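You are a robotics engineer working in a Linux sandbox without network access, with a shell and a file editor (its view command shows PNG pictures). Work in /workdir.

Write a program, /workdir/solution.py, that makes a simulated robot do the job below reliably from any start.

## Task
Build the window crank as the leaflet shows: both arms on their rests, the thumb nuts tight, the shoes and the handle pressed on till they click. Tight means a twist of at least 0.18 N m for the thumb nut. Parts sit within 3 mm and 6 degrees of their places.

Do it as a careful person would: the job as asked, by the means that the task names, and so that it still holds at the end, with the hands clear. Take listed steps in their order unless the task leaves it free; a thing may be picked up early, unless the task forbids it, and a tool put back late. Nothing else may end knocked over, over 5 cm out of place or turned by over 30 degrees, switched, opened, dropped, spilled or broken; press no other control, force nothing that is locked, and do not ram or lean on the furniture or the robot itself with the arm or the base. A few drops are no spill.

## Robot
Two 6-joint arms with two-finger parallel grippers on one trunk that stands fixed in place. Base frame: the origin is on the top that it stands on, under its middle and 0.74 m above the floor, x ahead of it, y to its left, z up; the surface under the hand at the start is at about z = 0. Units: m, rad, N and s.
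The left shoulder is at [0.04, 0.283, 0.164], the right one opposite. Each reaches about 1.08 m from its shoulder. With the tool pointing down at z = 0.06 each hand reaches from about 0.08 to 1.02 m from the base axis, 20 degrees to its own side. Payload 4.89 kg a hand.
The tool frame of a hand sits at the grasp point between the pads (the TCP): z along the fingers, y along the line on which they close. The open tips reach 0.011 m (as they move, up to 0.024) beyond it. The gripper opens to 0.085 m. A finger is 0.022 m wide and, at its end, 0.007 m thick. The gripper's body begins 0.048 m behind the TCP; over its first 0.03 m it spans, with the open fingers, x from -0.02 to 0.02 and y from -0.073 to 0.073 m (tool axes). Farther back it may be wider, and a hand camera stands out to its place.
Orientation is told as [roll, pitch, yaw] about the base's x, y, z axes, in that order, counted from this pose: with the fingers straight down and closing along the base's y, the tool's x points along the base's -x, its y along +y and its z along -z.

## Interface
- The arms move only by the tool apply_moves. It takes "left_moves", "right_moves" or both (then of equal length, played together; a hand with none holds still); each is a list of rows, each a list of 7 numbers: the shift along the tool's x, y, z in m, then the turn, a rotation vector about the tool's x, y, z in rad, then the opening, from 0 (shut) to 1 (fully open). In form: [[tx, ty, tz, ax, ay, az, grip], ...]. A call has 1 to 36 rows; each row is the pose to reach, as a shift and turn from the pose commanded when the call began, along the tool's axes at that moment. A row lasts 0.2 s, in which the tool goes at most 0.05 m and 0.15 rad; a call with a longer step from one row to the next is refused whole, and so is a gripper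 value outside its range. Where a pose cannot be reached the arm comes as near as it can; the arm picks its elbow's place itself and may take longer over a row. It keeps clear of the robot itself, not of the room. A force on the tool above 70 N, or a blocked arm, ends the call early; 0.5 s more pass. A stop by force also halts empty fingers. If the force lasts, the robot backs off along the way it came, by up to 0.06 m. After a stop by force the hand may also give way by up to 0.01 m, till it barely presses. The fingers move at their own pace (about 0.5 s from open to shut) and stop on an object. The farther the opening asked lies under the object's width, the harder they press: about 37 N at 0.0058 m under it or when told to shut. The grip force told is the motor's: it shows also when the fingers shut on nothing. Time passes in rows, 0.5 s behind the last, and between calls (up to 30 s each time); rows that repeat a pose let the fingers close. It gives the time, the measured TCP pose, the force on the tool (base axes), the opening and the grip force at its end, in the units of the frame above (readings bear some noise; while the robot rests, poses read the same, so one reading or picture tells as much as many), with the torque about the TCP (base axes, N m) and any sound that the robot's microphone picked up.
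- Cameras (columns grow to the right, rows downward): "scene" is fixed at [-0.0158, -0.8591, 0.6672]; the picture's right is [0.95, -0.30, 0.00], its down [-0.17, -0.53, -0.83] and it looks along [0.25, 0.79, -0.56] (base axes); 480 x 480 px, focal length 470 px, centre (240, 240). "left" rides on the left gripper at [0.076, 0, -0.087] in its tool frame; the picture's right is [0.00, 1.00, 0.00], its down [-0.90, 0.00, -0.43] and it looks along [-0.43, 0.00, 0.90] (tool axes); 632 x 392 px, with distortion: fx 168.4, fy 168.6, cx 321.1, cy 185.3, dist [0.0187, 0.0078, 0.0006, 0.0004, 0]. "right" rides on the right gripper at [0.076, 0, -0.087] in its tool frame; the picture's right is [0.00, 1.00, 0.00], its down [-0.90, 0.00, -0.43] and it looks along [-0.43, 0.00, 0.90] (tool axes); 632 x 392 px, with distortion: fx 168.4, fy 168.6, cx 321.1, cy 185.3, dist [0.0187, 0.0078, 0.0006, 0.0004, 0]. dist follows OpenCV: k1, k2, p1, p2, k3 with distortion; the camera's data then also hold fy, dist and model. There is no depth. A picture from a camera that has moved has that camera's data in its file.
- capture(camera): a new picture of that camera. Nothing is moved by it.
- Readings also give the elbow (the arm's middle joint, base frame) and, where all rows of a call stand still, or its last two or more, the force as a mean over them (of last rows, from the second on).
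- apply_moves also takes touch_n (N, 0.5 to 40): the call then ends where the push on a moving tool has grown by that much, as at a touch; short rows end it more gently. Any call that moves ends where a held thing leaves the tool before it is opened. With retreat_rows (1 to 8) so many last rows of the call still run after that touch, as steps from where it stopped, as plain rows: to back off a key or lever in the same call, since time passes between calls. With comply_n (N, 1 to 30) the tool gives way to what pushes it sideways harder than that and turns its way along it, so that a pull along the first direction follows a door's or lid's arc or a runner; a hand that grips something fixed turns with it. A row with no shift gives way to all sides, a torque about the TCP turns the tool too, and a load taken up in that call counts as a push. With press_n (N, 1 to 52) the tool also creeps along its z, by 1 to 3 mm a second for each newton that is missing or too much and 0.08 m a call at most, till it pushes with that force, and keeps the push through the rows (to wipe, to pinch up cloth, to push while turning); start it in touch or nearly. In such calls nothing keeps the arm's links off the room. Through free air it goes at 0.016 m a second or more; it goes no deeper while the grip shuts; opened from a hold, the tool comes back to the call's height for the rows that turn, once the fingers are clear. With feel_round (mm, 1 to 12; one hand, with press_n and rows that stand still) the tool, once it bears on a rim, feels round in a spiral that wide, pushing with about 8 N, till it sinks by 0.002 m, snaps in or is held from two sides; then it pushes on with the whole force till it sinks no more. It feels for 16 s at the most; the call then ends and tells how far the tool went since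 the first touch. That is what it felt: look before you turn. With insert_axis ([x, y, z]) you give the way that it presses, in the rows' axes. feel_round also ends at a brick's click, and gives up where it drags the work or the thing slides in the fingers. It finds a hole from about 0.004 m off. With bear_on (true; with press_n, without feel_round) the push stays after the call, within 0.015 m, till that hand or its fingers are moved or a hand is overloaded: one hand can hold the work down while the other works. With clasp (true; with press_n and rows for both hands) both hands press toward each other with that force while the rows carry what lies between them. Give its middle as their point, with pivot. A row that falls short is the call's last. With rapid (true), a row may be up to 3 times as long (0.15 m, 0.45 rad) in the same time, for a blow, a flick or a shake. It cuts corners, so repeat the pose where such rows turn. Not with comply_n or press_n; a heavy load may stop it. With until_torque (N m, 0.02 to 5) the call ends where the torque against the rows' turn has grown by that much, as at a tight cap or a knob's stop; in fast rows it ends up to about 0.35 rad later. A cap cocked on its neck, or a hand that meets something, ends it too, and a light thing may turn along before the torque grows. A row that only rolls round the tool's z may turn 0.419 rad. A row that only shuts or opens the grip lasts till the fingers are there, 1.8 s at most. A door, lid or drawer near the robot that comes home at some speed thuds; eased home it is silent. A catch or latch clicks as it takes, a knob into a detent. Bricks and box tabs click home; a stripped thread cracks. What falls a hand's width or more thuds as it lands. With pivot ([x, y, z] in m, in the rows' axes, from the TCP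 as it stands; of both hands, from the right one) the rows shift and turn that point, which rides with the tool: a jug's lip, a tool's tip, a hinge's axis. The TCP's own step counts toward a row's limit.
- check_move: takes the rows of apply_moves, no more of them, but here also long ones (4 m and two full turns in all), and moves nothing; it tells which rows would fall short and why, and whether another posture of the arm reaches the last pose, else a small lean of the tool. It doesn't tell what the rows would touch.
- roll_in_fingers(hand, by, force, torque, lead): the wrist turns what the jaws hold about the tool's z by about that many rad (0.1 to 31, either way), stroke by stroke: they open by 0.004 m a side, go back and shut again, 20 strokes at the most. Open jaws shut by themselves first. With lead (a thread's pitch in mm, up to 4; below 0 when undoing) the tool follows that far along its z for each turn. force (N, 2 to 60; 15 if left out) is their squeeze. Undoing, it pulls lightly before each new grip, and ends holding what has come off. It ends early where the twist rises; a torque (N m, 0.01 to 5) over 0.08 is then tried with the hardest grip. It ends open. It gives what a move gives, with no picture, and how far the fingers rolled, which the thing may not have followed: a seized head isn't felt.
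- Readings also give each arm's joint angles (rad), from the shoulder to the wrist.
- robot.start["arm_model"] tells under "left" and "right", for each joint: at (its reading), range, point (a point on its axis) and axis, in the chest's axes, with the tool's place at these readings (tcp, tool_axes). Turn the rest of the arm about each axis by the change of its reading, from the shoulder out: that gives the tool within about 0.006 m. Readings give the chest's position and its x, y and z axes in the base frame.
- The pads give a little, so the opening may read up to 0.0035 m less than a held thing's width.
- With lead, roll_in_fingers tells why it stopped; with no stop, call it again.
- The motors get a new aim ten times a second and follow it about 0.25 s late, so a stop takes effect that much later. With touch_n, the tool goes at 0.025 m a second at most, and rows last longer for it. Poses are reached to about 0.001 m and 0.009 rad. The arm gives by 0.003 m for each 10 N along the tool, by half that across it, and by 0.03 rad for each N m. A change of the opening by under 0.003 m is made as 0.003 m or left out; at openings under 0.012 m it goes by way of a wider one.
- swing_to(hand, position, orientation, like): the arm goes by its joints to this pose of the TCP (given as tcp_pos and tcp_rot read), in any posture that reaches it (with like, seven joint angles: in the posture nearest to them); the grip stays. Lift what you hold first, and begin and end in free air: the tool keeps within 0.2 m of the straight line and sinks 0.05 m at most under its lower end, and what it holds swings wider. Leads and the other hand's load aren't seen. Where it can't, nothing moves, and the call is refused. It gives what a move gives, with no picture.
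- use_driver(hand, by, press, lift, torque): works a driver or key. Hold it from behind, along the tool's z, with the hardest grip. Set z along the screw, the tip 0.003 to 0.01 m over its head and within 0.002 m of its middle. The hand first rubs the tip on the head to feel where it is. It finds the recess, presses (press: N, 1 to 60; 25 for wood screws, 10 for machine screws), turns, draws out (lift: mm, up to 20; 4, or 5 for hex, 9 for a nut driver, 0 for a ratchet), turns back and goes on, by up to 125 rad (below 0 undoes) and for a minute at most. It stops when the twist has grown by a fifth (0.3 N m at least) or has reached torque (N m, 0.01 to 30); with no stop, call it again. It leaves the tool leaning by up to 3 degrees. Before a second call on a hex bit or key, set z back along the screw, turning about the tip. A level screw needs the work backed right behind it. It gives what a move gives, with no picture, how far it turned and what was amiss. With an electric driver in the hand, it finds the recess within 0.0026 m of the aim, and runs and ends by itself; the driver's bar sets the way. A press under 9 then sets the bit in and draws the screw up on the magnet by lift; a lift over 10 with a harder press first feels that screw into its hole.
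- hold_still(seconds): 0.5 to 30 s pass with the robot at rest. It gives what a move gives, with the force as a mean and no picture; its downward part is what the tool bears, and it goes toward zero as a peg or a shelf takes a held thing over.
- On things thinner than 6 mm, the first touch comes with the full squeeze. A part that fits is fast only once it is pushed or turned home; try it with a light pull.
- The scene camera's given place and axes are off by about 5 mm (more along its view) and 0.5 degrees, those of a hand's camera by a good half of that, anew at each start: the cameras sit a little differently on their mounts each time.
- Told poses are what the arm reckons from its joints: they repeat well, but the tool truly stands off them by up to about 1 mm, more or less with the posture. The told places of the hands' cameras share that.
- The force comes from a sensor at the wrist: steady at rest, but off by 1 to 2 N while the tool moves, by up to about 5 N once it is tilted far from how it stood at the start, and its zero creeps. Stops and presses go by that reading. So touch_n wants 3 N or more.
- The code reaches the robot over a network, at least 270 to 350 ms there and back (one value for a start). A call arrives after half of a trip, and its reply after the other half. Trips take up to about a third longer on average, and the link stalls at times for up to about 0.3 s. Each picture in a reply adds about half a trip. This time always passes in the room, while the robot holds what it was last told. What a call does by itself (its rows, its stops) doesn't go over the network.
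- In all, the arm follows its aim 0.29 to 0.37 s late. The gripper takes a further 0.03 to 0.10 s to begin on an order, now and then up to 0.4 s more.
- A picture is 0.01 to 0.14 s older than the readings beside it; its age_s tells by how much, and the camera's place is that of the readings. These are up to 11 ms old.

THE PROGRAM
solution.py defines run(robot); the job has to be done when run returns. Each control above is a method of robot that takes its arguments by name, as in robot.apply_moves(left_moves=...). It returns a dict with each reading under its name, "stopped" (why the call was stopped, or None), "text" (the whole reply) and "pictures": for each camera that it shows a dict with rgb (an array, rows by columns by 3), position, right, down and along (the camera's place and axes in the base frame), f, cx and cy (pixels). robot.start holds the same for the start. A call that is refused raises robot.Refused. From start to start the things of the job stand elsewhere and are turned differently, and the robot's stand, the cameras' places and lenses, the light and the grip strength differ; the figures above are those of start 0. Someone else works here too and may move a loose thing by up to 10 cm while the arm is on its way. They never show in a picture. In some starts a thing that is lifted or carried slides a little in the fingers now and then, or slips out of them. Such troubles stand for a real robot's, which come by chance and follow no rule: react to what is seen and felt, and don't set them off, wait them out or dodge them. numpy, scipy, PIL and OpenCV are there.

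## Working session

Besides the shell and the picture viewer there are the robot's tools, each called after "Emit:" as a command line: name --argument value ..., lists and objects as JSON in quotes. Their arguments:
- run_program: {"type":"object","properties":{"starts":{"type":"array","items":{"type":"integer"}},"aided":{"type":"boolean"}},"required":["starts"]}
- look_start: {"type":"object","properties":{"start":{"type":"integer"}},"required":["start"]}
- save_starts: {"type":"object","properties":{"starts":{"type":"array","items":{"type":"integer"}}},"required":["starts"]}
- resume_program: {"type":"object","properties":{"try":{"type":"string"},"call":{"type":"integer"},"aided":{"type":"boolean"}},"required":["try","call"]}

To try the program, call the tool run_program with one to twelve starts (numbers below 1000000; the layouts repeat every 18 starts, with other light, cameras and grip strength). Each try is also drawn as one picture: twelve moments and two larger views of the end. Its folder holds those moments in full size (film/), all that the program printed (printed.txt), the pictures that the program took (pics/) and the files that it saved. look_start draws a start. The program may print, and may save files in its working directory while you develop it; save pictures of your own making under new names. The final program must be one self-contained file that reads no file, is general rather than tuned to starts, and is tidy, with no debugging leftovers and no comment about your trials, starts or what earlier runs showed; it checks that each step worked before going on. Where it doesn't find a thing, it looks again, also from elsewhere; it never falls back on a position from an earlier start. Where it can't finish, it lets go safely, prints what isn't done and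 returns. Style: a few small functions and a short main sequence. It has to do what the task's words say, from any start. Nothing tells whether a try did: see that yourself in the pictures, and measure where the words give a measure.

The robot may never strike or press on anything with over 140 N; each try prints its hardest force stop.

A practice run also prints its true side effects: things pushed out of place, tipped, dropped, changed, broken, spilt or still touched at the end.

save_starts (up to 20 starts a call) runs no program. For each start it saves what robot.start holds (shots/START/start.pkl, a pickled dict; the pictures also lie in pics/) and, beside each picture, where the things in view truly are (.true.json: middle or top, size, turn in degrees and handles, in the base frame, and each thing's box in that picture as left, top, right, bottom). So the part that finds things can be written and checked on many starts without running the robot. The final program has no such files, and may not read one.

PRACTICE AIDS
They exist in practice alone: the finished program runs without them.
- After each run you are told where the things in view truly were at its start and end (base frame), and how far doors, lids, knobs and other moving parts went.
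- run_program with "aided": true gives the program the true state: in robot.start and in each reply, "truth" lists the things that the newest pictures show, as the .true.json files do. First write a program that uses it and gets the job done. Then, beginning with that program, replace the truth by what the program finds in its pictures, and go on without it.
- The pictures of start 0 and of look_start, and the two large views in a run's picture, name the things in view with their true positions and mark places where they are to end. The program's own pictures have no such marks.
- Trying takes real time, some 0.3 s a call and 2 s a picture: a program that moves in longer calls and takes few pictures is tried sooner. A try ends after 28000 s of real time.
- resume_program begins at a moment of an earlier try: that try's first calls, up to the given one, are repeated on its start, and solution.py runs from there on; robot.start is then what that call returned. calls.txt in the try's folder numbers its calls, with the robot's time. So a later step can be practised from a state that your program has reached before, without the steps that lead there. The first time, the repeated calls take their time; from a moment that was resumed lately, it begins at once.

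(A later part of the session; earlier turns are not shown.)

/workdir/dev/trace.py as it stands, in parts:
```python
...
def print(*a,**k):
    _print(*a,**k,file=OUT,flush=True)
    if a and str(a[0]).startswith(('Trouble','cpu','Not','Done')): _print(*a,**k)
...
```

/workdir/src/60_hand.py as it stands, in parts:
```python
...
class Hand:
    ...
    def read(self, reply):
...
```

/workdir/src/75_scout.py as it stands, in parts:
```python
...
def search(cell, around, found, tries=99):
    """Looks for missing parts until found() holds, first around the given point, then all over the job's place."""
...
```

```bash
cd /workdir; cat src/50_*.py src/60_*.py src/70_*.py
```

```text
# ---------------------------------------------------------------- the arms' reach

DOWN = np.diag([-1.0, 1.0, -1.0, 1.0])
JOINTS = [0, 1, 3, 4, 5, 6]
PARKS = [np.array([pan, -0.3, 1.0, 0.7, np.pi / 2, 0.0]) for pan in (-0.7, 0.0, 0.55)]
EASE = np.array([0.3, 0.0, 1.9, 1.9, np.pi / 2, 0.0])
HAND_BALLS = np.array([[0, 0, -0.085, 0.04], [0, 0.038, -0.07, 0.03], [0, -0.038, -0.07, 0.03],
                       [0.082, 0, -0.099, 0.032], [0.05, 0, -0.12, 0.025]])


def upright(position, yaw=0.0):
    """A tool pose with the fingers straight down."""
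    return shift(position) @ turn(yaw * Z) @ DOWN


def balls_along(a, b, radius, count):
    return np.c_[np.linspace(a, b, count), np.full(count, radius)]


def ball_gap(a, b):
    return (np.linalg.norm(a[:, None, :3] - b[None, :, :3], axis=2) - a[:, None, 3] - b[None, :, 3]).min()


class Arm:
    """The links of one arm. The left one is reckoned as the mirror image of a right one."""

    def __init__(self, start, side):
        model = start["arm_model"][side]
        self.mirror = np.diag([1.0, -1.0 if side == "left" else 1.0, 1.0, 1.0])
        points = carry(self.mirror, np.array(model["point"])[JOINTS] + start["chest position"])
        tcp = carry(self.mirror, np.add(model["tcp"], start["chest position"]))
        across = heading(model["at"][0] + np.pi / 2)
        flat = points - np.outer(points @ across, across)
        link = unit(carry(self.mirror, model["axis"][5]))
        self.root = points[0]
        self.offsets = (points - self.root) @ across
        self.upper, self.fore = np.linalg.norm(flat[2:4] - flat[1:3], axis=1)
        self.wrist = abs((points[5] - points[4]) @ link)
        self.tool = np.linalg.norm(np.cross(tcp - points[4], link))
        self.limits = np.array(model["range"])[JOINTS] + [0.04, -0.04]

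    def solve(self, T):
        """The joint angles for a tool pose, elbow up; None if it is out of reach."""
        T = self.mirror @ T @ self.mirror
        z = T[:3, 2]
        centre = T[:3, 3] - self.tool * z - self.root
        radius = np.hypot(*centre[:2])
        if radius < self.offsets[4] + 0.02:
            return None
        pan = np.arctan2(centre[1], centre[0]) - np.arcsin(self.offsets[4] / radius)
        forward, across = heading(pan), heading(pan + np.pi / 2)
        if abs(z @ across) > 0.93:
            return None
        link = unit(np.cross(z, across))
        out, up = (centre - self.wrist * link) @ np.c_[forward, Z]
        bend = (out ** 2 + up ** 2 - self.upper ** 2 - self.fore ** 2) / (2 * self.upper * self.fore)
        if abs(bend) > 0.97:
            return None
        bend = np.arccos(bend)
        lift = np.arctan2(out, up) - np.arctan2(self.fore * np.sin(bend), self.upper + self.fore * np.cos(bend))
        nod = lift + bend + np.arctan2(link[2], link @ forward)
        roll = np.arctan2(T[:3, 1] @ link, -T[:3, 0] @ link)
        angles = np.array([pan, lift, bend, nod, np.arccos(z @ across), roll])
        return angles if ((self.limits[:, 0] < angles) & (angles < self.limits[:, 1])).all() else None

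    def chain(self, angles):
        """The tool pose at these angles, and balls that fill the arm's root, its forearm and its hand."""
        pan, lift, bend, nod, swing, roll = angles
        forward, across = heading(pan), heading(pan + np.pi / 2)
        upper, fore, link = (np.sin(a) * forward + np.cos(a) * Z
                             for a in (lift, lift + bend, lift + bend - nod + np.pi / 2))
        z = np.cos(swing) * across + np.sin(swing) * np.cross(across, link)
        elbow = self.root + self.upper * upper
        wrist = elbow + self.fore * fore + self.offsets[3] * across
        knuckle = wrist + (self.offsets[4] - self.offsets[3]) * across
        centre = knuckle + self.wrist * link
        T = frame(centre + self.tool * z, z, -link) @ turn(roll * Z)
        side = self.offsets[1] * across
        root = np.r_[[[*self.root[:2], 0.05, 0.071]],
                     balls_along(self.root - 0.08 * Z, self.root + 0.02 * Z, 0.066, 4),
                     balls_along(self.root, self.root + 1.1 * side, 0.062, 4),
                     balls_along(self.root + side, elbow + side, 0.055, 10)]
        forearm = np.r_[balls_along(elbow + 1.1 * side, elbow, 0.062, 4), balls_along(elbow, wrist, 0.045, 10)]
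        hand = np.r_[balls_along(wrist - 0.02 * across, knuckle, 0.042, 4),
                     balls_along(knuckle - 0.02 * link, centre, 0.042, 4),
                     balls_along(centre - 0.02 * z, centre + 0.14 * z, 0.04, 5),
                     np.c_[carry(T, HAND_BALLS[:, :3]), HAND_BALLS[:, 3]]]
        return (self.mirror @ T @ self.mirror, *(balls @ self.mirror for balls in (root, forearm, hand)))


# ---------------------------------------------------------------- the hands

FULL = 0.085
TIGHT = 0.27  # N m, half as much again as the nuts need


class Trouble(Exception):
    """A step went wrong or cannot be done as things stand."""


class NoWay(Trouble):
    """The planned pose cannot be reached; nothing is amiss with the work."""


def tip_reach(opening):
    """How far the finger tips stand beyond the TCP: they swing forward as they shut."""
    return np.sqrt(0.0575 ** 2 - (opening / 2 - 0.0057) ** 2) - 0.033


@functools.lru_cache(64)
def finger_points(opening):
    """Points on the skin of both fingers, in the tool frame."""
    pad = [(x, y, z) for x in (-11, -5.5, 0, 5.5, 11) for y in (0, 7) for z in (0, 6, 12, 20, 28, 37)]
    back = [(x, y, z) for x in (-8, 0, 8) for y, z in ((11, 9), (15, 17), (20, 26), (26, 36), (32, 46), (34, 58))]
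    points = np.array(pad + back) * MM * [1, 1, -1] + [0, opening / 2, tip_reach(opening)]
    return np.r_[points, points * [1, -1, 1]]


def gripper_shape(opening):
    s, tip, inner = Shape(), tip_reach(opening) / MM, opening / 2 / MM
    for k in (-1, 1):
        s.box((-11, 11), (k * (inner + 1.5), k * (inner + 7)), (tip - 38, tip - 1.5))
        s.box((-8, 8), (k * (inner + 5), k * (inner + 13)), (tip - 45, tip - 7))
        s.box((-20, 20), (k * (0.72 * inner + 2), k * (inner + 34)), (-90, tip - 42))
    return s.box((-20, 20), (-75, 75), (-140, -50)).box((-38, 38), (-75, 75), (-140, -70))


def steps_needed(poses, step):
    gaps = np.array([difference(b, a) for a, b in zip(poses, poses[1:])])
    return max(np.linalg.norm(gaps[:, :3], axis=1).max() / step, np.linalg.norm(gaps[:, 3:], axis=1).max() / 0.14)


def straight(start, goal, step=0.04):
    count = max(1, int(np.ceil(steps_needed([start, goal], step))))
    return [nudged(start, difference(goal, start) * k / count) for k in range(1, count + 1)]


class Hand:
    def __init__(self, robot, side):
        self.robot, self.side = robot, side
        self.arm = Arm(robot.start, side)
        self.mount, self.table_hue = MOUNT, None
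        self.skew = np.eye(4)  # where this hand sees the base, in the frame of the base
        self.load, self.hold = None, None  # the part in the fingers, and its pose in the tool frame
        self.source = None  # the pose in which that part lay
        self.gap, self.heard = FULL, ""
        self.read(robot.start)
        self.aim = self.pose

    def read(self, reply):
        self.reply = reply
        self.heard += str(reply.get("heard", ""))
        self.pose = shift(reply[self.side + "_tcp_pos"])
        self.pose[:3, :3] = Rotation.from_euler("xyz", reply[self.side + "_tcp_rot"]).as_matrix() @ DOWN[:3, :3]
        self.angles = np.array(reply[self.side + "_joint angles"])[JOINTS]
        self.opening = reply[self.side + "_opening"]
        self.force = np.array(reply[self.side + "_force"])
        if self.load:
            self.load.pose = self.pose @ self.hold

    def call(self, control, **arguments):
        try:
            return getattr(self.robot, control)(**arguments)
        except self.robot.Refused as refusal:
            raise Trouble(f"{control} was refused: {refusal}") from None

    def carry_as(self, T):
        """Notes the load's present pose."""
        self.load.pose, self.hold = T, inv(self.pose) @ T

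    def check_load(self):
        """Raises Trouble if the fingers have lost their load, and notes where the part may have landed."""
        if self.load and self.opening < 0.6 * self.load.width:
            part, self.load = self.load, None
            part.pose = shift(*part.middle[:2], 0.012) @ shift(-middle_of(part.kind))
            raise Trouble(f"the {part.kind} slipped out of the fingers")

    def rows(self, poses):
        """The poses as rows from the present aim, with turns that go on smoothly past half a round."""
        rows, last = [], np.zeros(3)
        for T in inv(self.aim) @ np.array(poses):
            ways = rotvec(T) - np.outer((0, 1, -1), unit(rotvec(T) + 1e-12) * 2 * np.pi)
            last = min(ways, key=lambda way: np.linalg.norm(way - last))
            rows.append([*map(float, T[:3, 3]), *map(float, last), self.gap / FULL])
        return {self.side + "_moves": rows}

    def objection(self, poses):
        """The first of the poses that the robot's own guard would keep the arm from, if there is one."""
        poses = [poses[k] for k in np.linspace(len(poses) - 1, 0, min(len(poses), 36)).round().astype(int)[::-1]]
        short = re.search(r"fall short: row (\d+)", self.call("check_move", **self.rows(poses))["text"])
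        return poses[int(short[1]) - 1] if short else None

    def follow(self, poses, **options):
        """Runs the poses as rows. Returns why the arm stopped, if it did."""
        while poses:
            poses = [T for a, b in zip([self.aim, *poses], poses) for T in straight(a, b, 0.048)]
            run, poses = poses[:36], poses[36:]
            self.read(self.call("apply_moves", **self.rows(run), **options))
            aim = run[-1]
            error = difference(self.pose, aim)
            if self.reply["stopped"] or "press_n" in options or np.linalg.norm(error[:3]) > 3 * MM:
                self.aim = self.pose
            else:
                self.aim = nudged(aim, error * np.repeat([1.0 if distance(aim, self.aim) > 0.04 else 0.4, 0.3], 3))
            self.check_load()
            if self.reply["stopped"] or distance(self.pose, aim) > 0.02 and not options:
                return self.reply["stopped"] or "it fell short"
        return None

    def glide(self, goal, step=0.04, **options):
        return self.follow(straight(self.aim, goal, step), **options)

    def settle(self, goal):
        """Goes to the pose, and tries again while the joints' friction leaves the tool off it."""
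        for _ in range(5):
            self.glide(goal)
            if distance(self.pose, goal) < 0.3 * MM and np.linalg.norm(difference(self.pose, goal)[3:]) < 0.25 * DEG:
                break

    def press(self, force, way=None, rows=2, **options):
        """Pushes along the tool, or in the given direction."""
        if way is not None:
            options["insert_axis"] = [float(c) for c in way @ self.aim[:3, :3]]
        self.follow([self.aim] * rows, press_n=force, **options)

    def screw(self):
        """Rolls the nut between the fingers down its thread. Returns whether it came tight."""
        for _ in range(5):
            self.read(self.call("roll_in_fingers", hand=self.side, by=31, force=20, torque=TIGHT, lead=1.5))
            self.aim = self.pose
            if "stopped:" in self.reply["text"]:
                break
        return "torque asked for" in self.reply["text"]

    def set_gap(self, gap):
        self.gap = float(np.clip(gap, 0, FULL))
        self.follow([self.aim])

    def let_go(self, play=8 * MM):
        self.load = None
        self.set_gap(self.opening + play)

    def strain(self, T):
        """How unlike the arm's ease a tool pose is."""
        angles = self.arm.solve(T)
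        if angles is None:
            return np.inf
        return (angle_between(T[:3, 2], -Z) / (35 * DEG)) ** 2 + 0.12 * np.abs(angles - EASE).sum()


# ---------------------------------------------------------------- the workplace and ways through it

BERTH = 0.038  # a distance from the robot itself at which its own guard has nothing against an arm
SKIES = (0.08, 0.15, 0.19)  # heights of travel; a part is carried at the lowest that is clear
CEILING = 0.96  # a lamp hangs over the bench
MAST = np.r_[balls_along([0, 0, 0.03], [0, 0, 0.08], 0.06, 2), balls_along([0.04, 0, 0.09], [-0.08, 0, 0.09], 0.035, 4),
             balls_along([-0.01, 0, 0.1], [-0.2, 0, 1.0], 0.04, 16)]


def ground_index(points):
    cells = np.round((points[..., :2] - GROUND[0, 0, :2]) / PITCH).astype(int)
    return tuple(np.clip(cells, 0, np.array(GROUND.shape[:2]) - 1).T)


def way_out(T):
    """The tool lifted off a pose, with half of its lean, and then drawn back."""
    return [shift(0.03 * unit(Z - T[:3, 2])) @ T @ shift(0, 0, -back) for back in (0, 0.05)]


class Cell:
    """The robot's hands and what is known of the bench. Whatever else stands on it counts as clutter."""

    def __init__(self, robot):
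        self.hands = [Hand(robot, side) for side in ("left", "right")]
        self.things = [Thing("foot", shift(carry(hand.arm.mirror, hand.arm.root) * [1, 1, 0])) for hand in self.hands]
        self.base = None
        self.wall = 0.63  # how far ahead the bench ends
        self.clutter_top, self.clutter_gaps = 0.0, np.ones(GROUND.shape[:2])
        self.placing = None  # the part that is being built in, and its seat
        self.berth = BERTH
        self.barred = []  # what has proved impossible: a hand, its pose and the other arm's angles
        self.dice = np.random.default_rng(0)

    def other(self, hand):
        return self.hands[hand is self.hands[0]]

    def all(self, kind):
        return [thing for thing in self.things if thing.kind == kind]

    def besides(self, *things):
        return [thing for thing in self.things if thing not in things]

    def room(self, balls, but=()):
        """How far the balls keep from the table, the wall, the lamp, the clutter and the known things."""
        centres, radii = balls[:, :3], balls[:, 3]
        clutter = np.hypot(self.clutter_gaps[ground_index(centres)], np.maximum(centres[:, 2] - self.clutter_top, 0))
        least = (np.min([clutter, centres[:, 2], CEILING - centres[:, 2], self.wall - centres[:, 0]], axis=0) - radii).min()
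        for thing in self.besides(*but, *(hand.load for hand in self.hands)):
            near = np.linalg.norm(centres - thing.pose[:3, 3], axis=1) - radii < thing.shape.size + least
            if least > 0 and near.any():
                least = min(least, (thing.shape.clearance(thing.pose, centres[near]) - radii[near]).min())
        return least

    def clear(self, hand, angles, others, margin, gaps=None, but=()):
        """Whether the arm at these angles is clear of the room, of itself and of the other arm in one of its postures.
        The fingers are taken with the given gaps, or else as they are now and with their load."""
        if angles is None:
            return False
        T, root, forearm, front = hand.arm.chain(angles)
        points = [finger_points(gap) for gap in gaps or [hand.opening]]
        if hand.load and not gaps:
            points.append(carry(hand.hold, hand.load.shape.skin))
        fingers = np.pad(carry(T, np.concatenate(points)), ((0, 0), (0, 1)))
        if self.room(fingers, but) < margin or self.room(np.r_[forearm, front], but) < 6 * MM:
            return False
        fingers = fingers[::5]
        tool, moving = np.r_[front[-10:], fingers], np.r_[root[9:], forearm, front, fingers]
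        if ball_gap(root, np.r_[front, tool]) < self.berth or ball_gap(forearm, tool) < 0.02 or ball_gap(MAST, moving) < 0.028:
            return False
        barred = [q for who, pose, q in self.barred if who is hand and steps_needed([pose, T], 0.02) < 1]
        return any(ball_gap(moving, np.concatenate(self.other(hand).arm.chain(q)[1:])) > self.berth
                   and all(np.abs(q - bar).max() > 0.1 for bar in barred) for q in others)

    def reaches(self, hand, poses, margin, **how):
        """Whether the hand can take these poses, and rise from the last, once the other arm has made room."""
        return all(self.clear(hand, hand.arm.solve(T), PARKS, margin, **how) for T in [*poses, *way_out(poses[-1])])

    def bar(self, hand, T):
        """Keeps the hand from this pose for the rest of the step."""
        self.barred += [(hand, T, park) for park in PARKS]

    def rise(self, hand, T, sky, others):
        """Rows from T straight up to the travelling height, as far as they are clear, with a pause at the top."""
        lift = max(sky - T[2, 3], min(0.035, SKIES[-1] - T[2, 3]))
        rows = straight(T, shift(lift * Z) @ T, 0.02) if lift > 0.005 else []
        rows = list(itertools.takewhile(lambda T: self.clear(hand, hand.arm.solve(T), others, 0.1 * MM), rows))
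        return rows + rows[-1:]

    def sweep(self, hand, stations, sky, others):
        """Rows that go by the joints through the stations, high except near both ends. None if they are not clear."""
        ends = [hand.arm.chain(q)[0][:3, 3] for q in (stations[0], stations[-1])]
        rows = []
        for a, b in zip(stations, stations[1:]):
            count = int(10 * steps_needed([hand.arm.chain(q)[0] for q in np.linspace(a, b, 11)], 0.042)) + 1
            for q in np.linspace(a, b, count + 1)[1:]:
                rows.append(hand.arm.chain(q)[0])
                x, y, z = rows[-1][:3, 3]
                floor = min([sky] + [end[2] + 0.4 * np.hypot(x - end[0], y - end[1]) for end in ends]) - 0.015
                margin = np.interp(min(np.linalg.norm(rows[-1][:3, 3] - end) for end in ends), (0.01, 0.05), (4, 15))
                if z < floor or not self.clear(hand, q, others, margin * MM):
                    return None
            rows.append(rows[-1])
        return rows

    def route(self, hand, goal, others, then):
        """Rows to the goal: up, across and down, with detours where needed. None if no clear way is found, or if the
        robot would be in its own way at the poses to follow."""
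        here, there = hand.arm.solve(hand.aim), hand.arm.solve(goal)
        if not self.clear(hand, there, others, MM) or not all(self.clear(hand, hand.arm.solve(T), others, -np.inf) for T in then):
            return None
        for sky in SKIES[int(not hand.load and distance(hand.aim, goal) > 0.12):]:
            up, down = self.rise(hand, hand.aim, sky, others), self.rise(hand, goal, sky, others)
            start = hand.arm.solve(up[-1]) if up else hand.angles if here is None else here
            end = hand.arm.solve(down[-1]) if down else there
            for attempt in range(160 if sky == SKIES[-1] else 1):
                detour = [self.waypoint(hand, start + share * (end - start), attempt % 2)
                          for share in np.sort(self.dice.random(min(2, -(-attempt // 50))))]
                rows = all(q is not None for q in detour) and self.sweep(hand, [start, *detour, end], sky, others)
                if rows:
                    return up + rows + down[-3::-1] + [goal]
        return None

    def waypoint(self, hand, angles, by_joints):
        """Joint angles some way off the given ones, by chance."""
        if by_joints:
            return hand.arm.solve(hand.arm.chain(angles + self.dice.normal(0, 0.3, 6))[0])
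        return hand.arm.solve(shift(self.dice.normal([0.02, 0, 0.06], [0.07, 0.09, 0.06])) @ hand.arm.chain(angles)[0])

    def drive(self, hand, rows):
        stopped = hand.follow(rows)
        if stopped:
            self.bar(hand, rows[-1])
            raise Trouble(f"the {hand.side} hand was stopped on its way: {stopped}")

    def go(self, hand, goal, then=()):
        """Goes to the goal by a clear way that the robot's own guard allows, too. Returns whether there was one."""
        for _ in range(4):
            rows = self.route(hand, goal, [self.other(hand).angles], then)
            if not rows:
                break
            objection = hand.objection([*rows, *then])
            if objection is None:
                self.drive(hand, rows)
                return True
            self.barred.append((hand, objection, self.other(hand).angles))
        return False

    def park(self, hand, parks=PARKS):
        return any(self.go(hand, hand.arm.chain(park)[0]) for park in parks)

    def travel(self, hand, goal, then=()):
        """Takes the hand to the goal, after the other arm has made room for it and for the poses to follow."""
        for last in (False, True):
            if self.go(hand, goal, then) or any(self.route(hand, goal, [park], then) and self.park(self.other(hand), [park])
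                                                and self.go(hand, goal, then) for park in PARKS):
                return
            if last or not self.park(hand):
                self.bar(hand, goal)
                raise NoWay(f"there is no clear way for the {hand.side} hand")

    def robot_balls(self, hand):
        """Balls that fill what the hand's camera may see of the robot, apart from its own gripper."""
        balls = [*hand.arm.chain(hand.angles)[1:3], *self.other(hand).arm.chain(self.other(hand).angles)[1:], MAST]
        return np.concatenate(balls) + [0, 0, 0, 0.012]

    def look(self, hand):
        picture = hand.call("capture", camera=hand.side)["pictures"][hand.side]
        if hand.table_hue is None:
            hand.table_hue = table_hue(picture["rgb"])
        return View(picture, hand, self.robot_balls(hand))

    def viewpoints(self, point, reach, hands, unlike, facing):
        """Hands and tool poses that show the point from about this far, best first: from another side than the
        given views, or in the given direction."""
        options = []
        for hand, yaw, lean, further in itertools.product(hands, np.arange(0, 360, 20), (0, -20, 20, -40), (0, 0.04, 0.1, 0.18)):
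            T = turn(yaw * DEG * Z) @ turn(lean * DEG * Y) @ DOWN
            sight = T[:3, :3] @ unit([-np.interp(reach, (0.15, 0.2), (0.4, 0.15)), 0, 1])
            T = shift(point - (reach + further) * sight) @ T @ shift(-MOUNT[:3, 3])
            angles = hand.arm.solve(T)
            if angles is not None:
                cost = 12 * sum(max(0, 0.65 - angle_between(sight, point - view.eye)) for view in unlike)
                cost += 6 * angle_between(sight, facing) if facing is not None else abs(lean) / 25
                options.append((cost + 25 * further + 0.15 * np.abs(angles - hand.angles).sum(), hand, T))
        for _, hand, T in sorted(options, key=lambda option: option[0]):
            if self.reaches(hand, [T], 12 * MM, gaps=[FULL]) and self.in_sight(point, carry(T, MOUNT[:3, 3])):
                yield hand, T

    def in_sight(self, point, eye):
        tall = self.all("base") + self.all("leaflet") + self.all("foot")
        return not any(thing.shape.hides(thing.pose, point[None] + unit(eye - point) * 0.015, eye).any() for thing in tall)

    def look_at(self, point, reach, hands=None, unlike=(), facing=None):
        hands = [hand for hand in hands or self.hands if not hand.load]
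        for hand, T in itertools.islice(self.viewpoints(point, reach, hands, unlike, facing), 0, 15, 3):
            with contextlib.suppress(NoWay):
                self.travel(hand, T)
                if hand.gap < FULL:
                    hand.set_gap(FULL)
                return self.look(hand)
        raise NoWay(f"no hand can look at {np.round(point, 3)}")

    def move_base(self, T):
        self.base.pose = T
        for thing in self.things:
            if thing.seat is not None:
                thing.pose = T @ thing.seat
```

```bash
cd /workdir; cat dev/trace.py; cat /tmp/inj.py; cat dev/ck.py; cat mk tr; ls runs | tail -20
```

```text
# ================= dev tracing (not part of the final program)
import pickle,time,traceback,os,glob
np.set_printoptions(suppress=True,linewidth=170,precision=1)
INJECT=None;ARMED=[False,0];RND=np.random.default_rng(int(time.time()));CALLS=[0];TRUTH=[None];LOG=[];VERB=int(os.environ.get('VERB',1))
OUT=open('trace.txt','w');_print=print
def print(*a,**k):
    _print(*a,**k,file=OUT,flush=True)
    if a and str(a[0]).startswith(('Trouble','cpu','Not','Done')): _print(*a,**k)
class Rec:
    def __init__(s,r): s.r=r;s.start=r.start;s.Refused=r.Refused
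    def __getattr__(s,n):
        def f(**k):
            mv=[a for a in k if a.endswith('_moves')]
            if INJECT and n=='apply_moves' and ARMED[0] and len(k)==1 and len(k[mv[0]])>5:
                ARMED[0]=False;rows=k[mv[0]];j=int(RND.integers(0,min(len(rows)-1,INJECT[1])))
                rows=rows[:j]+[r[:6]+[min(1,ARMED[1]/FULL+.15)] for r in rows[j:j+4]]
                s.r.apply_moves(**{mv[0]:rows});d=s.r.apply_moves(**{mv[0]:[[0]*7]*3});CALLS[0]+=2;print(f"  #{CALLS[0]} INJECTED drop at row {j}")
                return dict(d,stopped='the held thing left the tool')
            d=getattr(s.r,n)(**k);CALLS[0]+=1
            if n=='capture': TRUTH[0]=d.get('truth')
            side=k.get('hand') or k.get('camera') or ('left' if 'left_moves' in k else 'right')
            opts={a:b for a,b in k.items() if not a.endswith('_moves') and a not in('insert_axis','hand','by','force','torque','lead')}
            if n=='check_move':
                pass
            elif n!='capture' and (d['stopped'] or n[:4]=='roll' or (opts and list(opts)!=['touch_n']) or d.get('heard') or 'short' in d['text'] or 'near as' in d['text'] ):
                extra=[l.split('; the commanded')[0].replace('the force on the tool changed by as much as was asked','touch') for l in d['text'].split('\n') if not l.startswith(('left_','right_','clock','chest','truth','stops so far')) and 'joints allow' not in l]
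                print(f"  #{CALLS[0]} check",d['text'][:400]) if n=='check_move' else print(f"  #{CALLS[0]} {n[:5]} {side[0]} {opts} p{np.array(d[side+'_tcp_pos'])*1e3} f{np.array(d[side+'_force'])} o{d[side+'_opening']*1e3:.1f}",' | '.join(extra)[:420])
            return d
        return f
def pose_text(T): return f"{T[:3,3]*1e3} tilt{angle_between(T[:3,2],Z)/DEG:.0f}"
def wrap(name,after):
    f=globals()[name]
    def g(*a,**k):
        t=time.process_time();r=f(*a,**k);after(r,time.process_time()-t,*a,**k);return r
    globals()[name]=g
def off(kind,T,R=np.eye(3)):
    tr=TRUTH[0]
    if not tr: return ''
    while isinstance(tr,dict): tr=tr.get('things') or list(tr.values())[0]
    sk=SHAPES[kind].skin;m=carry(T,(sk.min(0)+sk.max(0))/2);c=[t for t in tr if kind in t['name'] and 'board' not in t['name']]
    if not c: return ''
    t=min(c,key=lambda t:np.linalg.norm(t['centre']-m));return f" ERR{(m-t['centre'])@R*1e3} t{t.get('tilt')}/{angle_between(T[:3,2],Z)/DEG:.0f}"
_ch=check_hold
def check_hold(cell,hand,view):
    tip=hand.pose@shift(0,0,.02);T0=hand.load.pose;t=time.process_time();_ch(cell,hand,view);T=hand.load.pose;d=difference(inv(tip)@T@inv(T0)@tip,np.eye(4));sh=hand.load.shape
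    print(f"  #{CALLS[0]} HOLD {hand.load.kind} x{hand.hold[0,3]*1e3:.0f} d{d[:3]*1e3} r{d[3:]/DEG} ev{evidence(sh,T0,[view]):.0f}>{evidence(sh,T,[view]):.0f}{off(hand.load.kind,T,tip[:3,:3])} {time.process_time()-t:.0f}s");LOG[-1]['fits'].append((hand.load.kind,T));LOG[-1]['still']=T0
def _refit(r,t,cell,thing,view,leeway,start=None,**k):
    d=difference(r[0],thing.pose if start is None else start)
    if 'axes' in k: d=np.r_[d[:3]@k['axes'],d[3:]@k['axes']]
    print(f"  #{CALLS[0]} refit {thing.kind}{' held' if 'axes' in k else ''} d{d[:3]*1e3} r{d[3:]/DEG} s{r[1]:.2f}{off(thing.kind,r[0],k.get('axes',np.eye(3)))}");LOG[-1]['fits'].append((thing.kind,r[0]))
wrap('refit',_refit)
def _inspect(r,t,cell,part):
    print(f" #{CALLS[0]} inspect {part.kind} {r} {pose_text(part.pose)} {t:.0f}s{off(part.kind,part.pose)}")
    for e in LOG[-2:]: e['fits'].append((part.kind,part.pose))
wrap('inspect',_inspect)
wrap('plan',lambda r,t,cell,part,g,goals:print(f"  plan {part.kind} {t:.0f}s",r and f"{r.hand.side} cost{r.grip.cost:.1f} lean{angle_between((part.pose@r.grip.tool)[:3,2],-Z)/DEG:.0f}/{angle_between((r.goal@r.grip.tool)[:3,2],-Z)/DEG:.0f} goal{pose_text(r.goal)}"))
wrap('pick',lambda r,t,cell,part,hand,grip:print(f"  #{CALLS[0]} picked o{hand.opening*1e3:.1f}"))
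def _arm(r,t,cell,part,hand,grip):
    ARMED[:]=bool(INJECT) and RND.random()<INJECT[0]*.4**DROPS.get(STEP[0],0),hand.opening
    if ARMED[0]: DROPS[STEP[0]]=DROPS.get(STEP[0],0)+1
DROPS={};STEP=[0];wrap('pick',_arm)
wrap('calibrate',lambda r,t,cell,hand:print(f" cal {hand.side} skew{difference(hand.skew,np.eye(4))[:3]*1e3} base{cell.base.pose[:3,3]*1e3} yaw{rotvec(cell.base.pose)[2]/DEG:.1f}"))
wrap('notice',lambda r,t,cell,*a,**k:print(f" #{CALLS[0]} notice {t:.0f}s",*[f"{p.kind[:3]}{(p.middle[:2]*1e3).round().astype(int)}" for p in cell.things if p.kind in STOCK and p.seat is None]))
_obj=Hand.objection
def objection(hand,poses):
    T=_obj(hand,poses)
    if T is not None:
        k=[i for i,P in enumerate(poses) if P is T][0];q=hand.arm.solve(T);o=''
        if q is not None:
            other=CELL[0].other(hand);_,root,fore,front=hand.arm.chain(q);f=np.pad(carry(T,finger_points(hand.opening)),((0,0),(0,1)));ob=np.concatenate(other.arm.chain(other.angles)[1:])
            o=f"own {ball_gap(root,front)*1e3:.0f}/{ball_gap(root,f)*1e3:.0f} other {ball_gap(ob,np.r_[front,fore,root[9:]])*1e3:.0f}/{ball_gap(ob,f)*1e3:.0f} mast {ball_gap(MAST,np.r_[front,fore])*1e3:.0f} pan{other.angles[0]:.2f}"
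        print(f"  #{CALLS[0]} objection {hand.side[0]} {k+1}/{len(poses)} {T[:3,3]*1e3} berth{CELL[0].berth*1e3:.0f}",o)
    return T
Hand.objection=objection;CELL=[None]
_look=Cell.look
def look(self,hand):
    v=_look(self,hand);pic=dict(v.picture);pic['rgb']=None
    LOG.append(dict(call=CALLS[0],pic=pic,side=hand.side,opening=hand.opening,mount=hand.mount,hue=hand.table_hue,balls=v.balls.astype(np.float32),pose=hand.pose,things=[(t.kind,t.pose) for t in self.things],fits=[],truth=TRUTH[0]))
    return v
Cell.look=look
def checkpoint(cell,k):
    pickle.dump(dict(k=k,calls=CALLS[0],things=[(t.kind,[n for n,s in SHAPES.items() if s is t.shape][0],t.pose,t.seat) for t in cell.things],gaps=cell.clutter_gaps.astype(np.float16),
        hands=[dict(mount=h.mount,table_hue=h.table_hue,skew=h.skew,gap=h.gap,aim=h.aim,arm=vars(h.arm)) for h in cell.hands]),open(f'ck{k}.pkl','wb'))
    print(f"== step {k} at call {CALLS[0]}")
def restore(robot,path):
    c=pickle.load(open(path,'rb'));CALLS[0]=c['calls']
    if 'arm_model' not in robot.start:
        s=pickle.load(open('/workdir/shots/0/start.pkl','rb'));robot.start=dict(robot.start,arm_model=s['arm_model'])
    cell=Cell(robot);cell.things=[]
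    for kind,sh,pose,seat in c['things']:
        t=Thing(kind,pose);t.shape=SHAPES[sh];t.seat=seat;cell.things.append(t)
    cell.base=cell.all('base')[0];cell.wall=cell.all('leaflet')[0].pose[0,3]+.16;cell.clutter_top,cell.clutter_gaps=.145,c['gaps'].astype(float)
    for h,d in zip(cell.hands,c['hands']): vars(h.arm).update(d.pop('arm'));vars(h).update(d)
    return cell,c['k']
def judge(cell):
    tr=[]
    for h in cell.hands: cell.park(h)
    for f in (-Z+.6*cell.base.pose[:3,1],):
        cell.look_at(cell.base.middle+.04*Z,.24,facing=f);t=TRUTH[0]
        while isinstance(t,dict): t=t.get('things') or list(t.values())[0]
        tr+=t or []
    b=[t for t in tr if 'base' in t['name']]
    if not b: return
    B=shift(*b[0]['centre'][:2],0)@turn(b[0]['yaw']*DEG*Z);want=dict(worm=(0,-15,80),arm=(88.5,0,85),cover=(0,0,92),nut=(31.5,0,109),shoe=(156.7,0,89),handle=(0,-75,53));out=[]
    for t in tr:
        for k,w in want.items():
            if k in t['name'] and 'board' not in t['name']:
                p=carry(inv(B),t['centre'])*1e3;p[0]=abs(p[0]);e=np.linalg.norm(p-w);out.append(f"{k[:3]}{e:.0f}"+(f"/t{t['tilt']}" if k not in('worm','handle') and t['tilt']>2 else ''))
    _print('judge',*out)
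def run(robot):
    robot=Rec(robot)
    try:
        if RESUME: cell,k0=restore(robot,RESUME)
        else: cell=Cell(robot);k0=0
        CELL[0]=cell
        for k,(name,step) in enumerate(STEPS):
            STEP[0]=k
            if k>=k0 and k<STOP:
                if k: checkpoint(cell,k)
                print(name);attempt(cell,step)
        checkpoint(cell,min(STOP,len(STEPS)))
        if 'experiment' in globals(): experiment(cell)
        elif TRUTH[0]: judge(cell)
    except Exception as e: print(traceback.format_exc()[-1500:]);_print('FAILED',STEP[0],repr(e),traceback.format_exc()[-500:]*(not isinstance(e,Trouble)))
    finally: pickle.dump(LOG,open('log.pkl','wb'));print('cpu',round(time.process_time()),'calls',CALLS[0]);OUT.close()
INJECT=(0.25,12)
exec(open('/workdir/dev/show.py').read().split("if __name__")[0])
def world(run,k):
    p=glob.glob('/workdir/runs/'+run.replace('_','_start'))[0];c=pickle.load(open(f'{p}/ck{k}.pkl','rb'))
    cell=Cell(types.SimpleNamespace(start=pickle.load(open('/workdir/shots/0/start.pkl','rb'))));cell.things=[]
    for kind,sh,pose,seat in c['things']:
        t=Thing(kind,pose);t.shape=SHAPES[sh];t.seat=seat;cell.things.append(t)
    cell.base=cell.all('base')[0];cell.wall=cell.all('leaflet')[0].pose[0,3]+.16;cell.clutter_top,cell.clutter_gaps=.145,c['gaps'].astype(float)
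    for h,d in zip(cell.hands,c['hands']): vars(h.arm).update(d.pop('arm'));vars(h).update(d)
    return cell
lean=lambda T:angle_between(T[:3,2],-Z)/DEG
def truth(e):
    t=e.get('truth')
    while isinstance(t,dict): t=t.get('things') or list(t.values())[0]
    return t or []
#!/bin/bash
# mk [resume-checkpoint] [stop] [experiment-file]
cd /workdir; cat src/*.py dev/trace.py > solution.py; echo "RESUME=${1:+'$1'}${1:-None}" | sed "s/'\(.*\)'.*/'\1'/" >> solution.py; echo "STOP=${2:-99}" >> solution.py; [ -n "$3" ] && cat $3 >> solution.py; python3 -m py_compile solution.py; tail -n 2 solution.py | cut -c1-100
#!/bin/bash
# tr RUN step [lines] : the trace from that step on, shortened
sed -n "/== step $2 /,\$p" /workdir/runs/${1/_/_start}/trace.txt | sed -E 's/head pan, tilt: \[[^]]*\]( \|)?//; s/the (left|right) tool went since the first touch/went/; s/stopped in row ([0-9]+) \((left|right) hand\):/r\1/; s/it sank and bears.*/SANK/; s/ +/ /g; s/-0\. /0 /g; s/; the commanded.*//; s/.touch_n.: /t/; s/.press_n.: /p/; s/.feel_round.: /f/' | grep -v "^ *#[0-9]* notice" | head -n ${3:-40} | cut -c1-${4:-170}
034_start98
035_start98
036_start108
036_start109
036_start110
036_start111
036_start112
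036_start113
036_start114
036_start115
036_start116
037_start117
037_start118
037_start119
037_start120
037_start121
037_start122
037_start123
037_start124
037_start125
```

```bash
cd /workdir; for s in 117 119 120 121 122 123 125; do echo "=== $s"; grep -n "INJECTED\|Trouble\|== step" runs/037_start$s/trace.txt | tail -n 14 | cut -c1-140 | tr '\n' ';'; echo; done
```

```text
=== 117
33:== step 2 at call 167;51:== step 3 at call 221;64:== step 4 at call 253;72:Trouble: the arm slipped out of the fingers;85:Trouble: the arm does not go down to its seat;98:Trouble: the arm does not go down to its seat;111:Trouble: the arm does not go down to its seat;124:Trouble: the arm does not go down to its seat;131:  #446 INJECTED drop at row 0;132:Trouble: the arm slipped out of the fingers;138:  #470 INJECTED drop at row 8;139:Trouble: the arm slipped out of the fingers;145:    raise Trouble(f"it failed {tries} times");146:<run_path>.Trouble: it failed 7 times;
=== 119
6:== step 1 at call 67;13:  #90 INJECTED drop at row 8;14:Trouble: the worm slipped out of the fingers;34:Trouble: no loose worm was found;53:Trouble: no loose worm was found;72:Trouble: no loose worm was found;93:Trouble: no loose worm was found;112:Trouble: no loose worm was found;131:Trouble: no loose worm was found;137:    raise Trouble(f"it failed {tries} times");138:<run_path>.Trouble: it failed 7 times;
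=== 120
22:Trouble: the worm slipped out of the fingers;36:== step 2 at call 161;43:  #182 INJECTED drop at row 9;44:Trouble: the bushing slipped out of the fingers;62:== step 3 at call 234;77:Trouble: the bushing lies where no hand can take it;86:Trouble: the bushing lies where no hand can take it;95:Trouble: the bushing lies where no hand can take it;104:Trouble: the bushing lies where no hand can take it;113:Trouble: the bushing lies where no hand can take it;122:Trouble: the bushing lies where no hand can take it;131:Trouble: the bushing lies where no hand can take it;137:    raise Trouble(f"it failed {tries} times");138:<run_path>.Trouble: it failed 7 times;
=== 121
14:Trouble: the worm slipped out of the fingers;35:== step 2 at call 153;48:== step 3 at call 183;61:== step 4 at call 217;74:== step 5 at call 251;82:Trouble: the arm slipped out of the fingers;104:Trouble: no loose arm was found;125:Trouble: no loose arm was found;146:Trouble: no loose arm was found;167:Trouble: no loose arm was found;188:Trouble: no loose arm was found;209:Trouble: no loose arm was found;215:    raise Trouble(f"it failed {tries} times");216:<run_path>.Trouble: it failed 7 times;
=== 122
6:== step 1 at call 67;13:  #91 INJECTED drop at row 8;14:Trouble: the worm slipped out of the fingers;36:Trouble: no loose worm was found;55:Trouble: no loose worm was found;74:Trouble: no loose worm was found;93:Trouble: no loose worm was found;112:Trouble: no loose worm was found;131:Trouble: no loose worm was found;137:    raise Trouble(f"it failed {tries} times");138:<run_path>.Trouble: it failed 7 times;
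=== 123
6:== step 1 at call 69;13:  #90 INJECTED drop at row 8;14:Trouble: the worm slipped out of the fingers;36:Trouble: no loose worm was found;59:Trouble: no loose worm was found;80:Trouble: no loose worm was found;101:Trouble: no loose worm was found;122:Trouble: no loose worm was found;143:Trouble: no loose worm was found;149:    raise Trouble(f"it failed {tries} times");150:<run_path>.Trouble: it failed 7 times;
=== 125
34:Trouble: the bushing slipped out of the fingers;40:  #171 INJECTED drop at row 8;41:Trouble: the bushing slipped out of the fingers;54:== step 3 at call 205;63:  #232 INJECTED drop at row 11;64:Trouble: the bushing slipped out of the fingers;86:Trouble: no loose bushing was found;107:Trouble: no loose bushing was found;130:Trouble: no loose bushing was found;151:Trouble: no loose bushing was found;172:Trouble: no loose bushing was found;193:Trouble: no loose bushing was found;199:    raise Trouble(f"it failed {tries} times");200:<run_path>.Trouble: it failed 7 times;
```

```bash
cd /workdir; cat dev/show.py; ./tr 037_119 1 16; ./tr 037_125 3 22;  ./tr 037_121 5 16; ./tr 037_117 4 36; ls runs/037_start119 runs/037_start119/film
```

```text
# show.py RUN call[:zoomwidth] ... ; draws the fits of these pictures
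exec(open('/workdir/dev/core.py').read())
np.set_printoptions(suppress=True,linewidth=170,precision=1)
def load(run):
    run=glob.glob(f'/workdir/runs/{run}*' if '_' not in run else '/workdir/runs/'+run.replace('_','_start'))[0];L={}
    fs=sorted([f for f in glob.glob(run+'/pics/*.png') if '/000_' not in f],key=lambda f:int(f.split('/')[-1].split('_')[0]))
    E=pickle.load(open(run+'/log.pkl','rb'))
    if len(fs)!=len(E): print('pictures',len(fs),'entries',len(E))
    for e,f in zip(E[::-1],fs[::-1]):
        e['file']=f;L[e['call']]=e
    return L
def view_of(e):
    f=e['file']
    pic=dict(e['pic'],rgb=cv2.imread(f)[...,::-1].copy())
    return View(pic,types.SimpleNamespace(mount=e['mount'],opening=e['opening'],table_hue=e['hue'],side=e['side']),e['balls'].astype(float))
def things_of(e): return [Thing(k,T) for k,T in e['things']]
if __name__=='__main__':
    L=load(sys.argv[1]);ims=[]
    for a in sys.argv[2:]:
        c,*o=a.split(':');e=L[int(c)];v=view_of(e);items=[(SHAPES[k],T) for k,T in e['fits']]
        if 'n' in o: items=[]
        if 'all' in o: items=[(SHAPES[k],T) for k,T in e['things'] if k!='foot']
        w=[int(x) for x in o if x.isdigit()]
        if w:
            P=carry(e['fits'][-1][1],middle_of(e['fits'][-1][0])) if e['fits'] and 't' not in o else carry(v.tool,[0,0,.04])
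            im=draw(v,items,P,w[0],w[0]*392/632,632/w[0]);im=cv2.resize(im,(632,392))
        else:
            P=carry(v.camera,[-.03,.06,1]);im=draw(v,items,P,632,392,1)
        cv2.putText(im,a,(4,14),0,.5,(255,255,0));ims.append(im)
    save('/tmp/a.png',grid(ims,2 if len(ims)<5 else 3))
== step 1 at call 67
worm
 #76 inspect worm True [ 417.6 -346.5 24.6] tilt0 8s ERR[ 0.4 -0.1 -0.4] t90/0
 plan worm 0s left cost-0.0 lean0/0 goal[386.3 -65.9 79.8] tilt0
 #82 refit worm d[-0.5 -0.6 -0.3] r[0 0 1.1] s0.39 ERR[-0.1 -0.9 -0.7] t90/0
 #86 refit worm held d[0.1 0.2 0. ] r[0 0.3 -0.1] s0.30 ERR[0. 0.2 0.8] t90/0
 #87 picked o9.6
 #90 INJECTED drop at row 8
Trouble: the worm slipped out of the fingers
 #94 inspect worm False [371.4 -52.1 12. ] tilt0 3s ERR[-28.6 109.7 -62. ] t90/0
Trouble: no loose worm was found
Trouble: no loose worm was found
Trouble: no loose worm was found
 #333 objection l 46/48 [452.5 384. 190.8] berth38 own 250/291 other 437/642 mast 234 pan0.01
 #336 objection l 46/48 [452.5 384. 190.8] berth38 own 250/291 other 353/686 mast 234 pan0.55
Trouble: no loose worm was found
== step 3 at call 205
bushing
 #218 inspect bushing True [311.4 127.2 6.3] tilt0 3s ERR[0.4 0.2 0.3] t180/0
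 plan bushing 0s left cost0.4 lean0/0 goal[322.7 -13.4 89.6] tilt0
 #224 refit bushing d[-0.4 -0.7 -0.1] r[0 0 -0.] s0.71 ERR[-0.1 -0.5 0.2] t180/0
 #228 refit bushing held d[0.3 0. 0. ] r[0 -0.3 0 ] s0.38 ERR[ 0.1 -0.4 -0.2] t180/0
 #229 picked o21.3
 #232 INJECTED drop at row 11
Trouble: the bushing slipped out of the fingers
 #238 inspect bushing False [322.6 -13.7 12. ] tilt0 1s ERR[ -0.4 0.3 -60. ] t180/0
Trouble: no loose bushing was found
Trouble: no loose bushing was found
 #441 objection r 47/49 [ 452.5 -436.2 190.8] berth38 own 250/288 other 442/685 mast 245 pan0.01
 #444 objection r 48/50 [ 452.5 -436.2 190.8] berth38 own 250/288 other 354/721 mast 245 pan0.55
Trouble: no loose bushing was found
Trouble: no loose bushing was found
Trouble: no loose bushing was found
Trouble: no loose bushing was found
Traceback (most recent call last):
 File "solution.py", line 1945, in run
 print(name);attempt(cell,step)
 ~~~~~~~^^^^^^^^^^^
== step 5 at call 251
arm
 #261 inspect arm True [380. 19.7 20.4] tilt0 3s ERR[ 1.5 -0.3 -0.6] t0/0
 plan arm 0s left cost0.1 lean0/0 goal[ 294.7 -370.3 77.9] tilt0
 #265 refit arm d[-0.6 0.3 0 ] r[0 0 0.1] s0.78 ERR[ 0.9 -0.1 -0.6] t0/0
 #269 refit arm held d[-0.2 0 0 ] r[0. 0.2 0.1] s0.54 ERR[ 0.7 0 0.8] t0/0
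 #270 picked o17.5
 #272 apply l {} p[ 330.4 -382.6 190.4] f[ 0.8 -0.3 0.4] o0.0 heard: thud | r17 the held thing left the tool
Trouble: the arm slipped out of the fingers
 #276 inspect arm False [ 274. -387.3 5. ] tilt0 2s ERR[-50.5 -20.3 -4. ] t90/0
Trouble: no loose arm was found
Trouble: no loose arm was found
Trouble: no loose arm was found
Trouble: no loose arm was found
Trouble: no loose arm was found
Trouble: no loose arm was found
== step 4 at call 253
arm
 #259 inspect arm True [382.6 336.2 20.6] tilt0 3s ERR[ 1.5 -0.2 -0.4] t0/0
 plan arm 0s right cost0.1 lean0/0 goal[282.7 22.5 76.6] tilt0
 #265 refit arm d[-0.6 -0.3 -0.3] r[ 0. -0.1 0. ] s0.85 ERR[ 0.9 -0.4 -0.7] t0/0
 #269 refit arm held d[-0.3 0.4 0 ] r[ 0. 0.2 0 ] s0.74 ERR[ 0.6 -0.1 0.9] t0/0
 #270 picked o17.6
 #272 apply r {} p[318.2 -13.1 150.6] f[ 1. 0.6 -0.1] o0.0 r35 the held thing left the tool
Trouble: the arm slipped out of the fingers
 #276 inspect arm False [266.5 -16.5 5. ] tilt0 2s ERR[ -1. -0.5 -73. ] t0/0
 #282 inspect arm True [371.2 425. 20. ] tilt0 3s ERR[ 1.1 -0.3 -1. ] t0/0
 plan arm 0s left cost-0.0 lean0/0 goal[282.3 22.9 76.5] tilt0
 #289 refit arm d[ 0.9 0.3 -0.3] r[ 0. -0.1 0 ] s0.75 ERR[ 2. 0 -1.4] t0/0
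 #293 refit arm held d[-0.3 0.1 0 ] r[ 0. 0.1 0 ] s0.62 ERR[1.6 0.4 1.4] t0/0
 #294 picked o17.6
 #297 refit base d[ 0.4 -0.1 0.2] r[ 0. 0 0.] s0.51 ERR[ 0.6 0.3 -1. ] t0/0
 #297 HOLD arm x49 d[-0.5 0.1 2.1] r[0.2 2.8 0. ] ev8>23 ERR[1.3 0.5 4.1] t0/3 1s
 entered 27.1
 #304 apply l {t8} p[316.7 -11. 106.3] f[ 0.6 -0.8 0.7] o17.6 r14 touch
 short 6.7
 #305 HOLD arm x49 d[ 0. 0.1 -0.5] r[-0.1 0.2 0.1] ev-1>-0 ERR[1.2 0.9 3.3] t4/0 1s
Trouble: the arm does not go down to its seat
 #307 HOLD arm x50 d[ 0.9 -0.5 -0.7] r[ 0.1 0 0. ] ev-6>15 ERR[1.3 1. 2.8] t4/0 1s
 #322 inspect arm True [372.9 425.5 19.8] tilt0 3s ERR[ 1.8 0.2 -1.2] t0/0
 plan arm 0s left cost0.1 lean0/0 goal[282.9 21.6 76.6] tilt0
 #327 refit arm d[0 0.2 -0.2] r[ 0. -0.1 0 ] s0.73 ERR[ 1.7 0.3 -1.4] t0/0
 #331 refit arm held d[-0.3 0.2 0 ] r[ 0. 0. -0.] s0.60 ERR[1.4 0.1 1.4] t0/0
 #332 picked o17.6
 #335 refit base d[-0.4 1.1 0.2] r[ 0. 0 0.1] s0.51 ERR[ 0.5 0.3 -1. ] t0/0
 #335 HOLD arm x47 d[-0.1 0.4 1.4] r[ 0. 3.5 -0.1] ev-4>22 ERR[1. 0.9 3.4] t0/4 1s
 entered 27.2
 #339 apply l {t8} p[315.4 -9.2 106.6] f[ 0.3 -0.5 0.7] o17.6 r14 touch
 short 7.4
 #340 HOLD arm x47 d[-0.1 0 -0.2] r[ 0.2 0 0 ] ev-1>0 ERR[1.3 0.9 2.7] t4/0 1s
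Trouble: the arm does not go down to its seat
 #342 HOLD arm x47 d[-0.3 -0.1 0.8] r[0 0. 0.1] ev14>17 ERR[0.7 0.4 3.6] t4/0 1s
runs/037_start119:
calls.txt
ck1.pkl
film
film.png
log.pkl
pics
printed.txt
solution.py
trace.txt

runs/037_start119/film:
00_0s.png
01_57s.png
02_85s.png
03_139s.png
04_200s.png
05_281s.png
06_352s.png
07_489s.png
08_613s.png
09_846s.png
10_998s.png
11_1123s.png
```

```bash
cd /workdir; cat > dev/slips.py <<'E'
import glob,re
n=0;starts=0
for d in sorted(glob.glob('/workdir/runs/0[2-9]*_start*')):
    try: L=open(d+'/trace.txt').read().split('\n')
    except: continue
    picks=sum('picked' in l for l in L)
    for i,l in enumerate(L):
        if 'slipped out' in l and l.startswith('Trouble') and 'INJ' not in L[i-1]:
            prev=[x for x in L[max(0,i-3):i] if 'appl' in x][-1:]
            prev=prev[0] if prev else ''
            m=re.search(r'p\[([^\]]*)\]',prev);r=re.search(r'row (\d+)',prev)
            nxt=[x for x in L[i+1:i+12] if 'inspect' in x][:1]
            print(d.split('/')[-1].replace('_start','_'),l.split()[2],m and ' '.join(m[1].split()),'r',r and r[1],'|',re.sub(r' +',' ',nxt[0].split('inspect')[1])[:80] if nxt else '')
E
./py dev/slips.py
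```

```text
023_58 cover 329.8 -204.6 120. r 5 |  cover True [ 303.6 -281.5 8.1] tilt0 3s ERR[ 0.6 0.5 -0.9] t0/0
023_58 nut 369.8 -460.9 57.3 r 8 |  nut True [ 341.1 -400.5 11.1] tilt0 3s ERR[ 0.1 -0.5 -1. ] t180/0
023_59 handle 291.9 -210.7 153.7 r 9 |  handle False [ 261.4 -223.8 12. ] tilt0 1s ERR[218. 68.1 2. ] t90/0
025_60 nut 374. -453.9 95. r 4 |  nut True [ 370.4 -457.6 11.3] tilt0 2s ERR[ 0.4 0.4 -0.8] t0/0
025_64 nut 374.6 -112.6 176.5 r 5 |  nut False [ 375.2 -113.5 12. ] tilt0 2s ERR[ 2.2 16.5 -107.1] t0/0
029_79 arm 385. 258.7 115.7 r 5 |  arm True [429.4 271.5 21. ] tilt0 2s ERR[ 0.9 0.9 -0. ] t0/0
029_85 handle 219.9 -844.9 90.8 r 7 |  handle True [ 124. -828.7 9. ] tilt180 3s ERR[-0.4 -1.1 -1. ] t90/180
029_85 handle 335.2 -586.9 168. r 15 |  handle True [ 283.3 -676.9 9.4] tilt0 3s ERR[ 2.7 3. -16.6] t17/0
029_86 nut 264.6 -392.3 60.4 r 3 |  nut True [ 262.7 -386.5 13.8] tilt49 4s ERR[-1.3 -0.2 0.8] t49/49
029_88 worm 350.2 -277.3 72.4 r 4 |  worm True [ 399.9 -273. 24.2] tilt0 2s ERR[-0.3 0.9 -0.8] t90/0
032_91 cover 339.9 -119.9 173.3 r 9 |  cover False [ 339. -119.4 3. ] tilt0 3s ERR[ 9. 88.6 -26. ] t30/0
032_96 nut 369.8 -458.2 81.6 r 9 |  nut True [ 308.4 -465.5 4.9] tilt180 3s ERR[-0.6 0.5 -1. ] t180/180
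036_108 cover 365.5 -446.3 64.5 r 1 |  cover True [ 360.9 -448.7 -0.5] tilt0 3s ERR[-0.1 0.3 -0.5] t2/0
037_117 arm 318.2 -13.1 150.6 r 35 |  arm False [266.5 -16.5 5. ] tilt0 2s ERR[ -1. -0.5 -73. ] t0/0
037_118 nut 376.4 -491.9 58.9 r 3 |  nut True [ 382.1 -543.1 5.2] tilt180 3s ERR[ 0.1 -0.1 -0.7] t180/180
037_121 arm 330.4 -382.6 190.4 r 17 |  arm False [ 274. -387.3 5. ] tilt0 2s ERR[-50.5 -20.3 -4. ] t90/0
```

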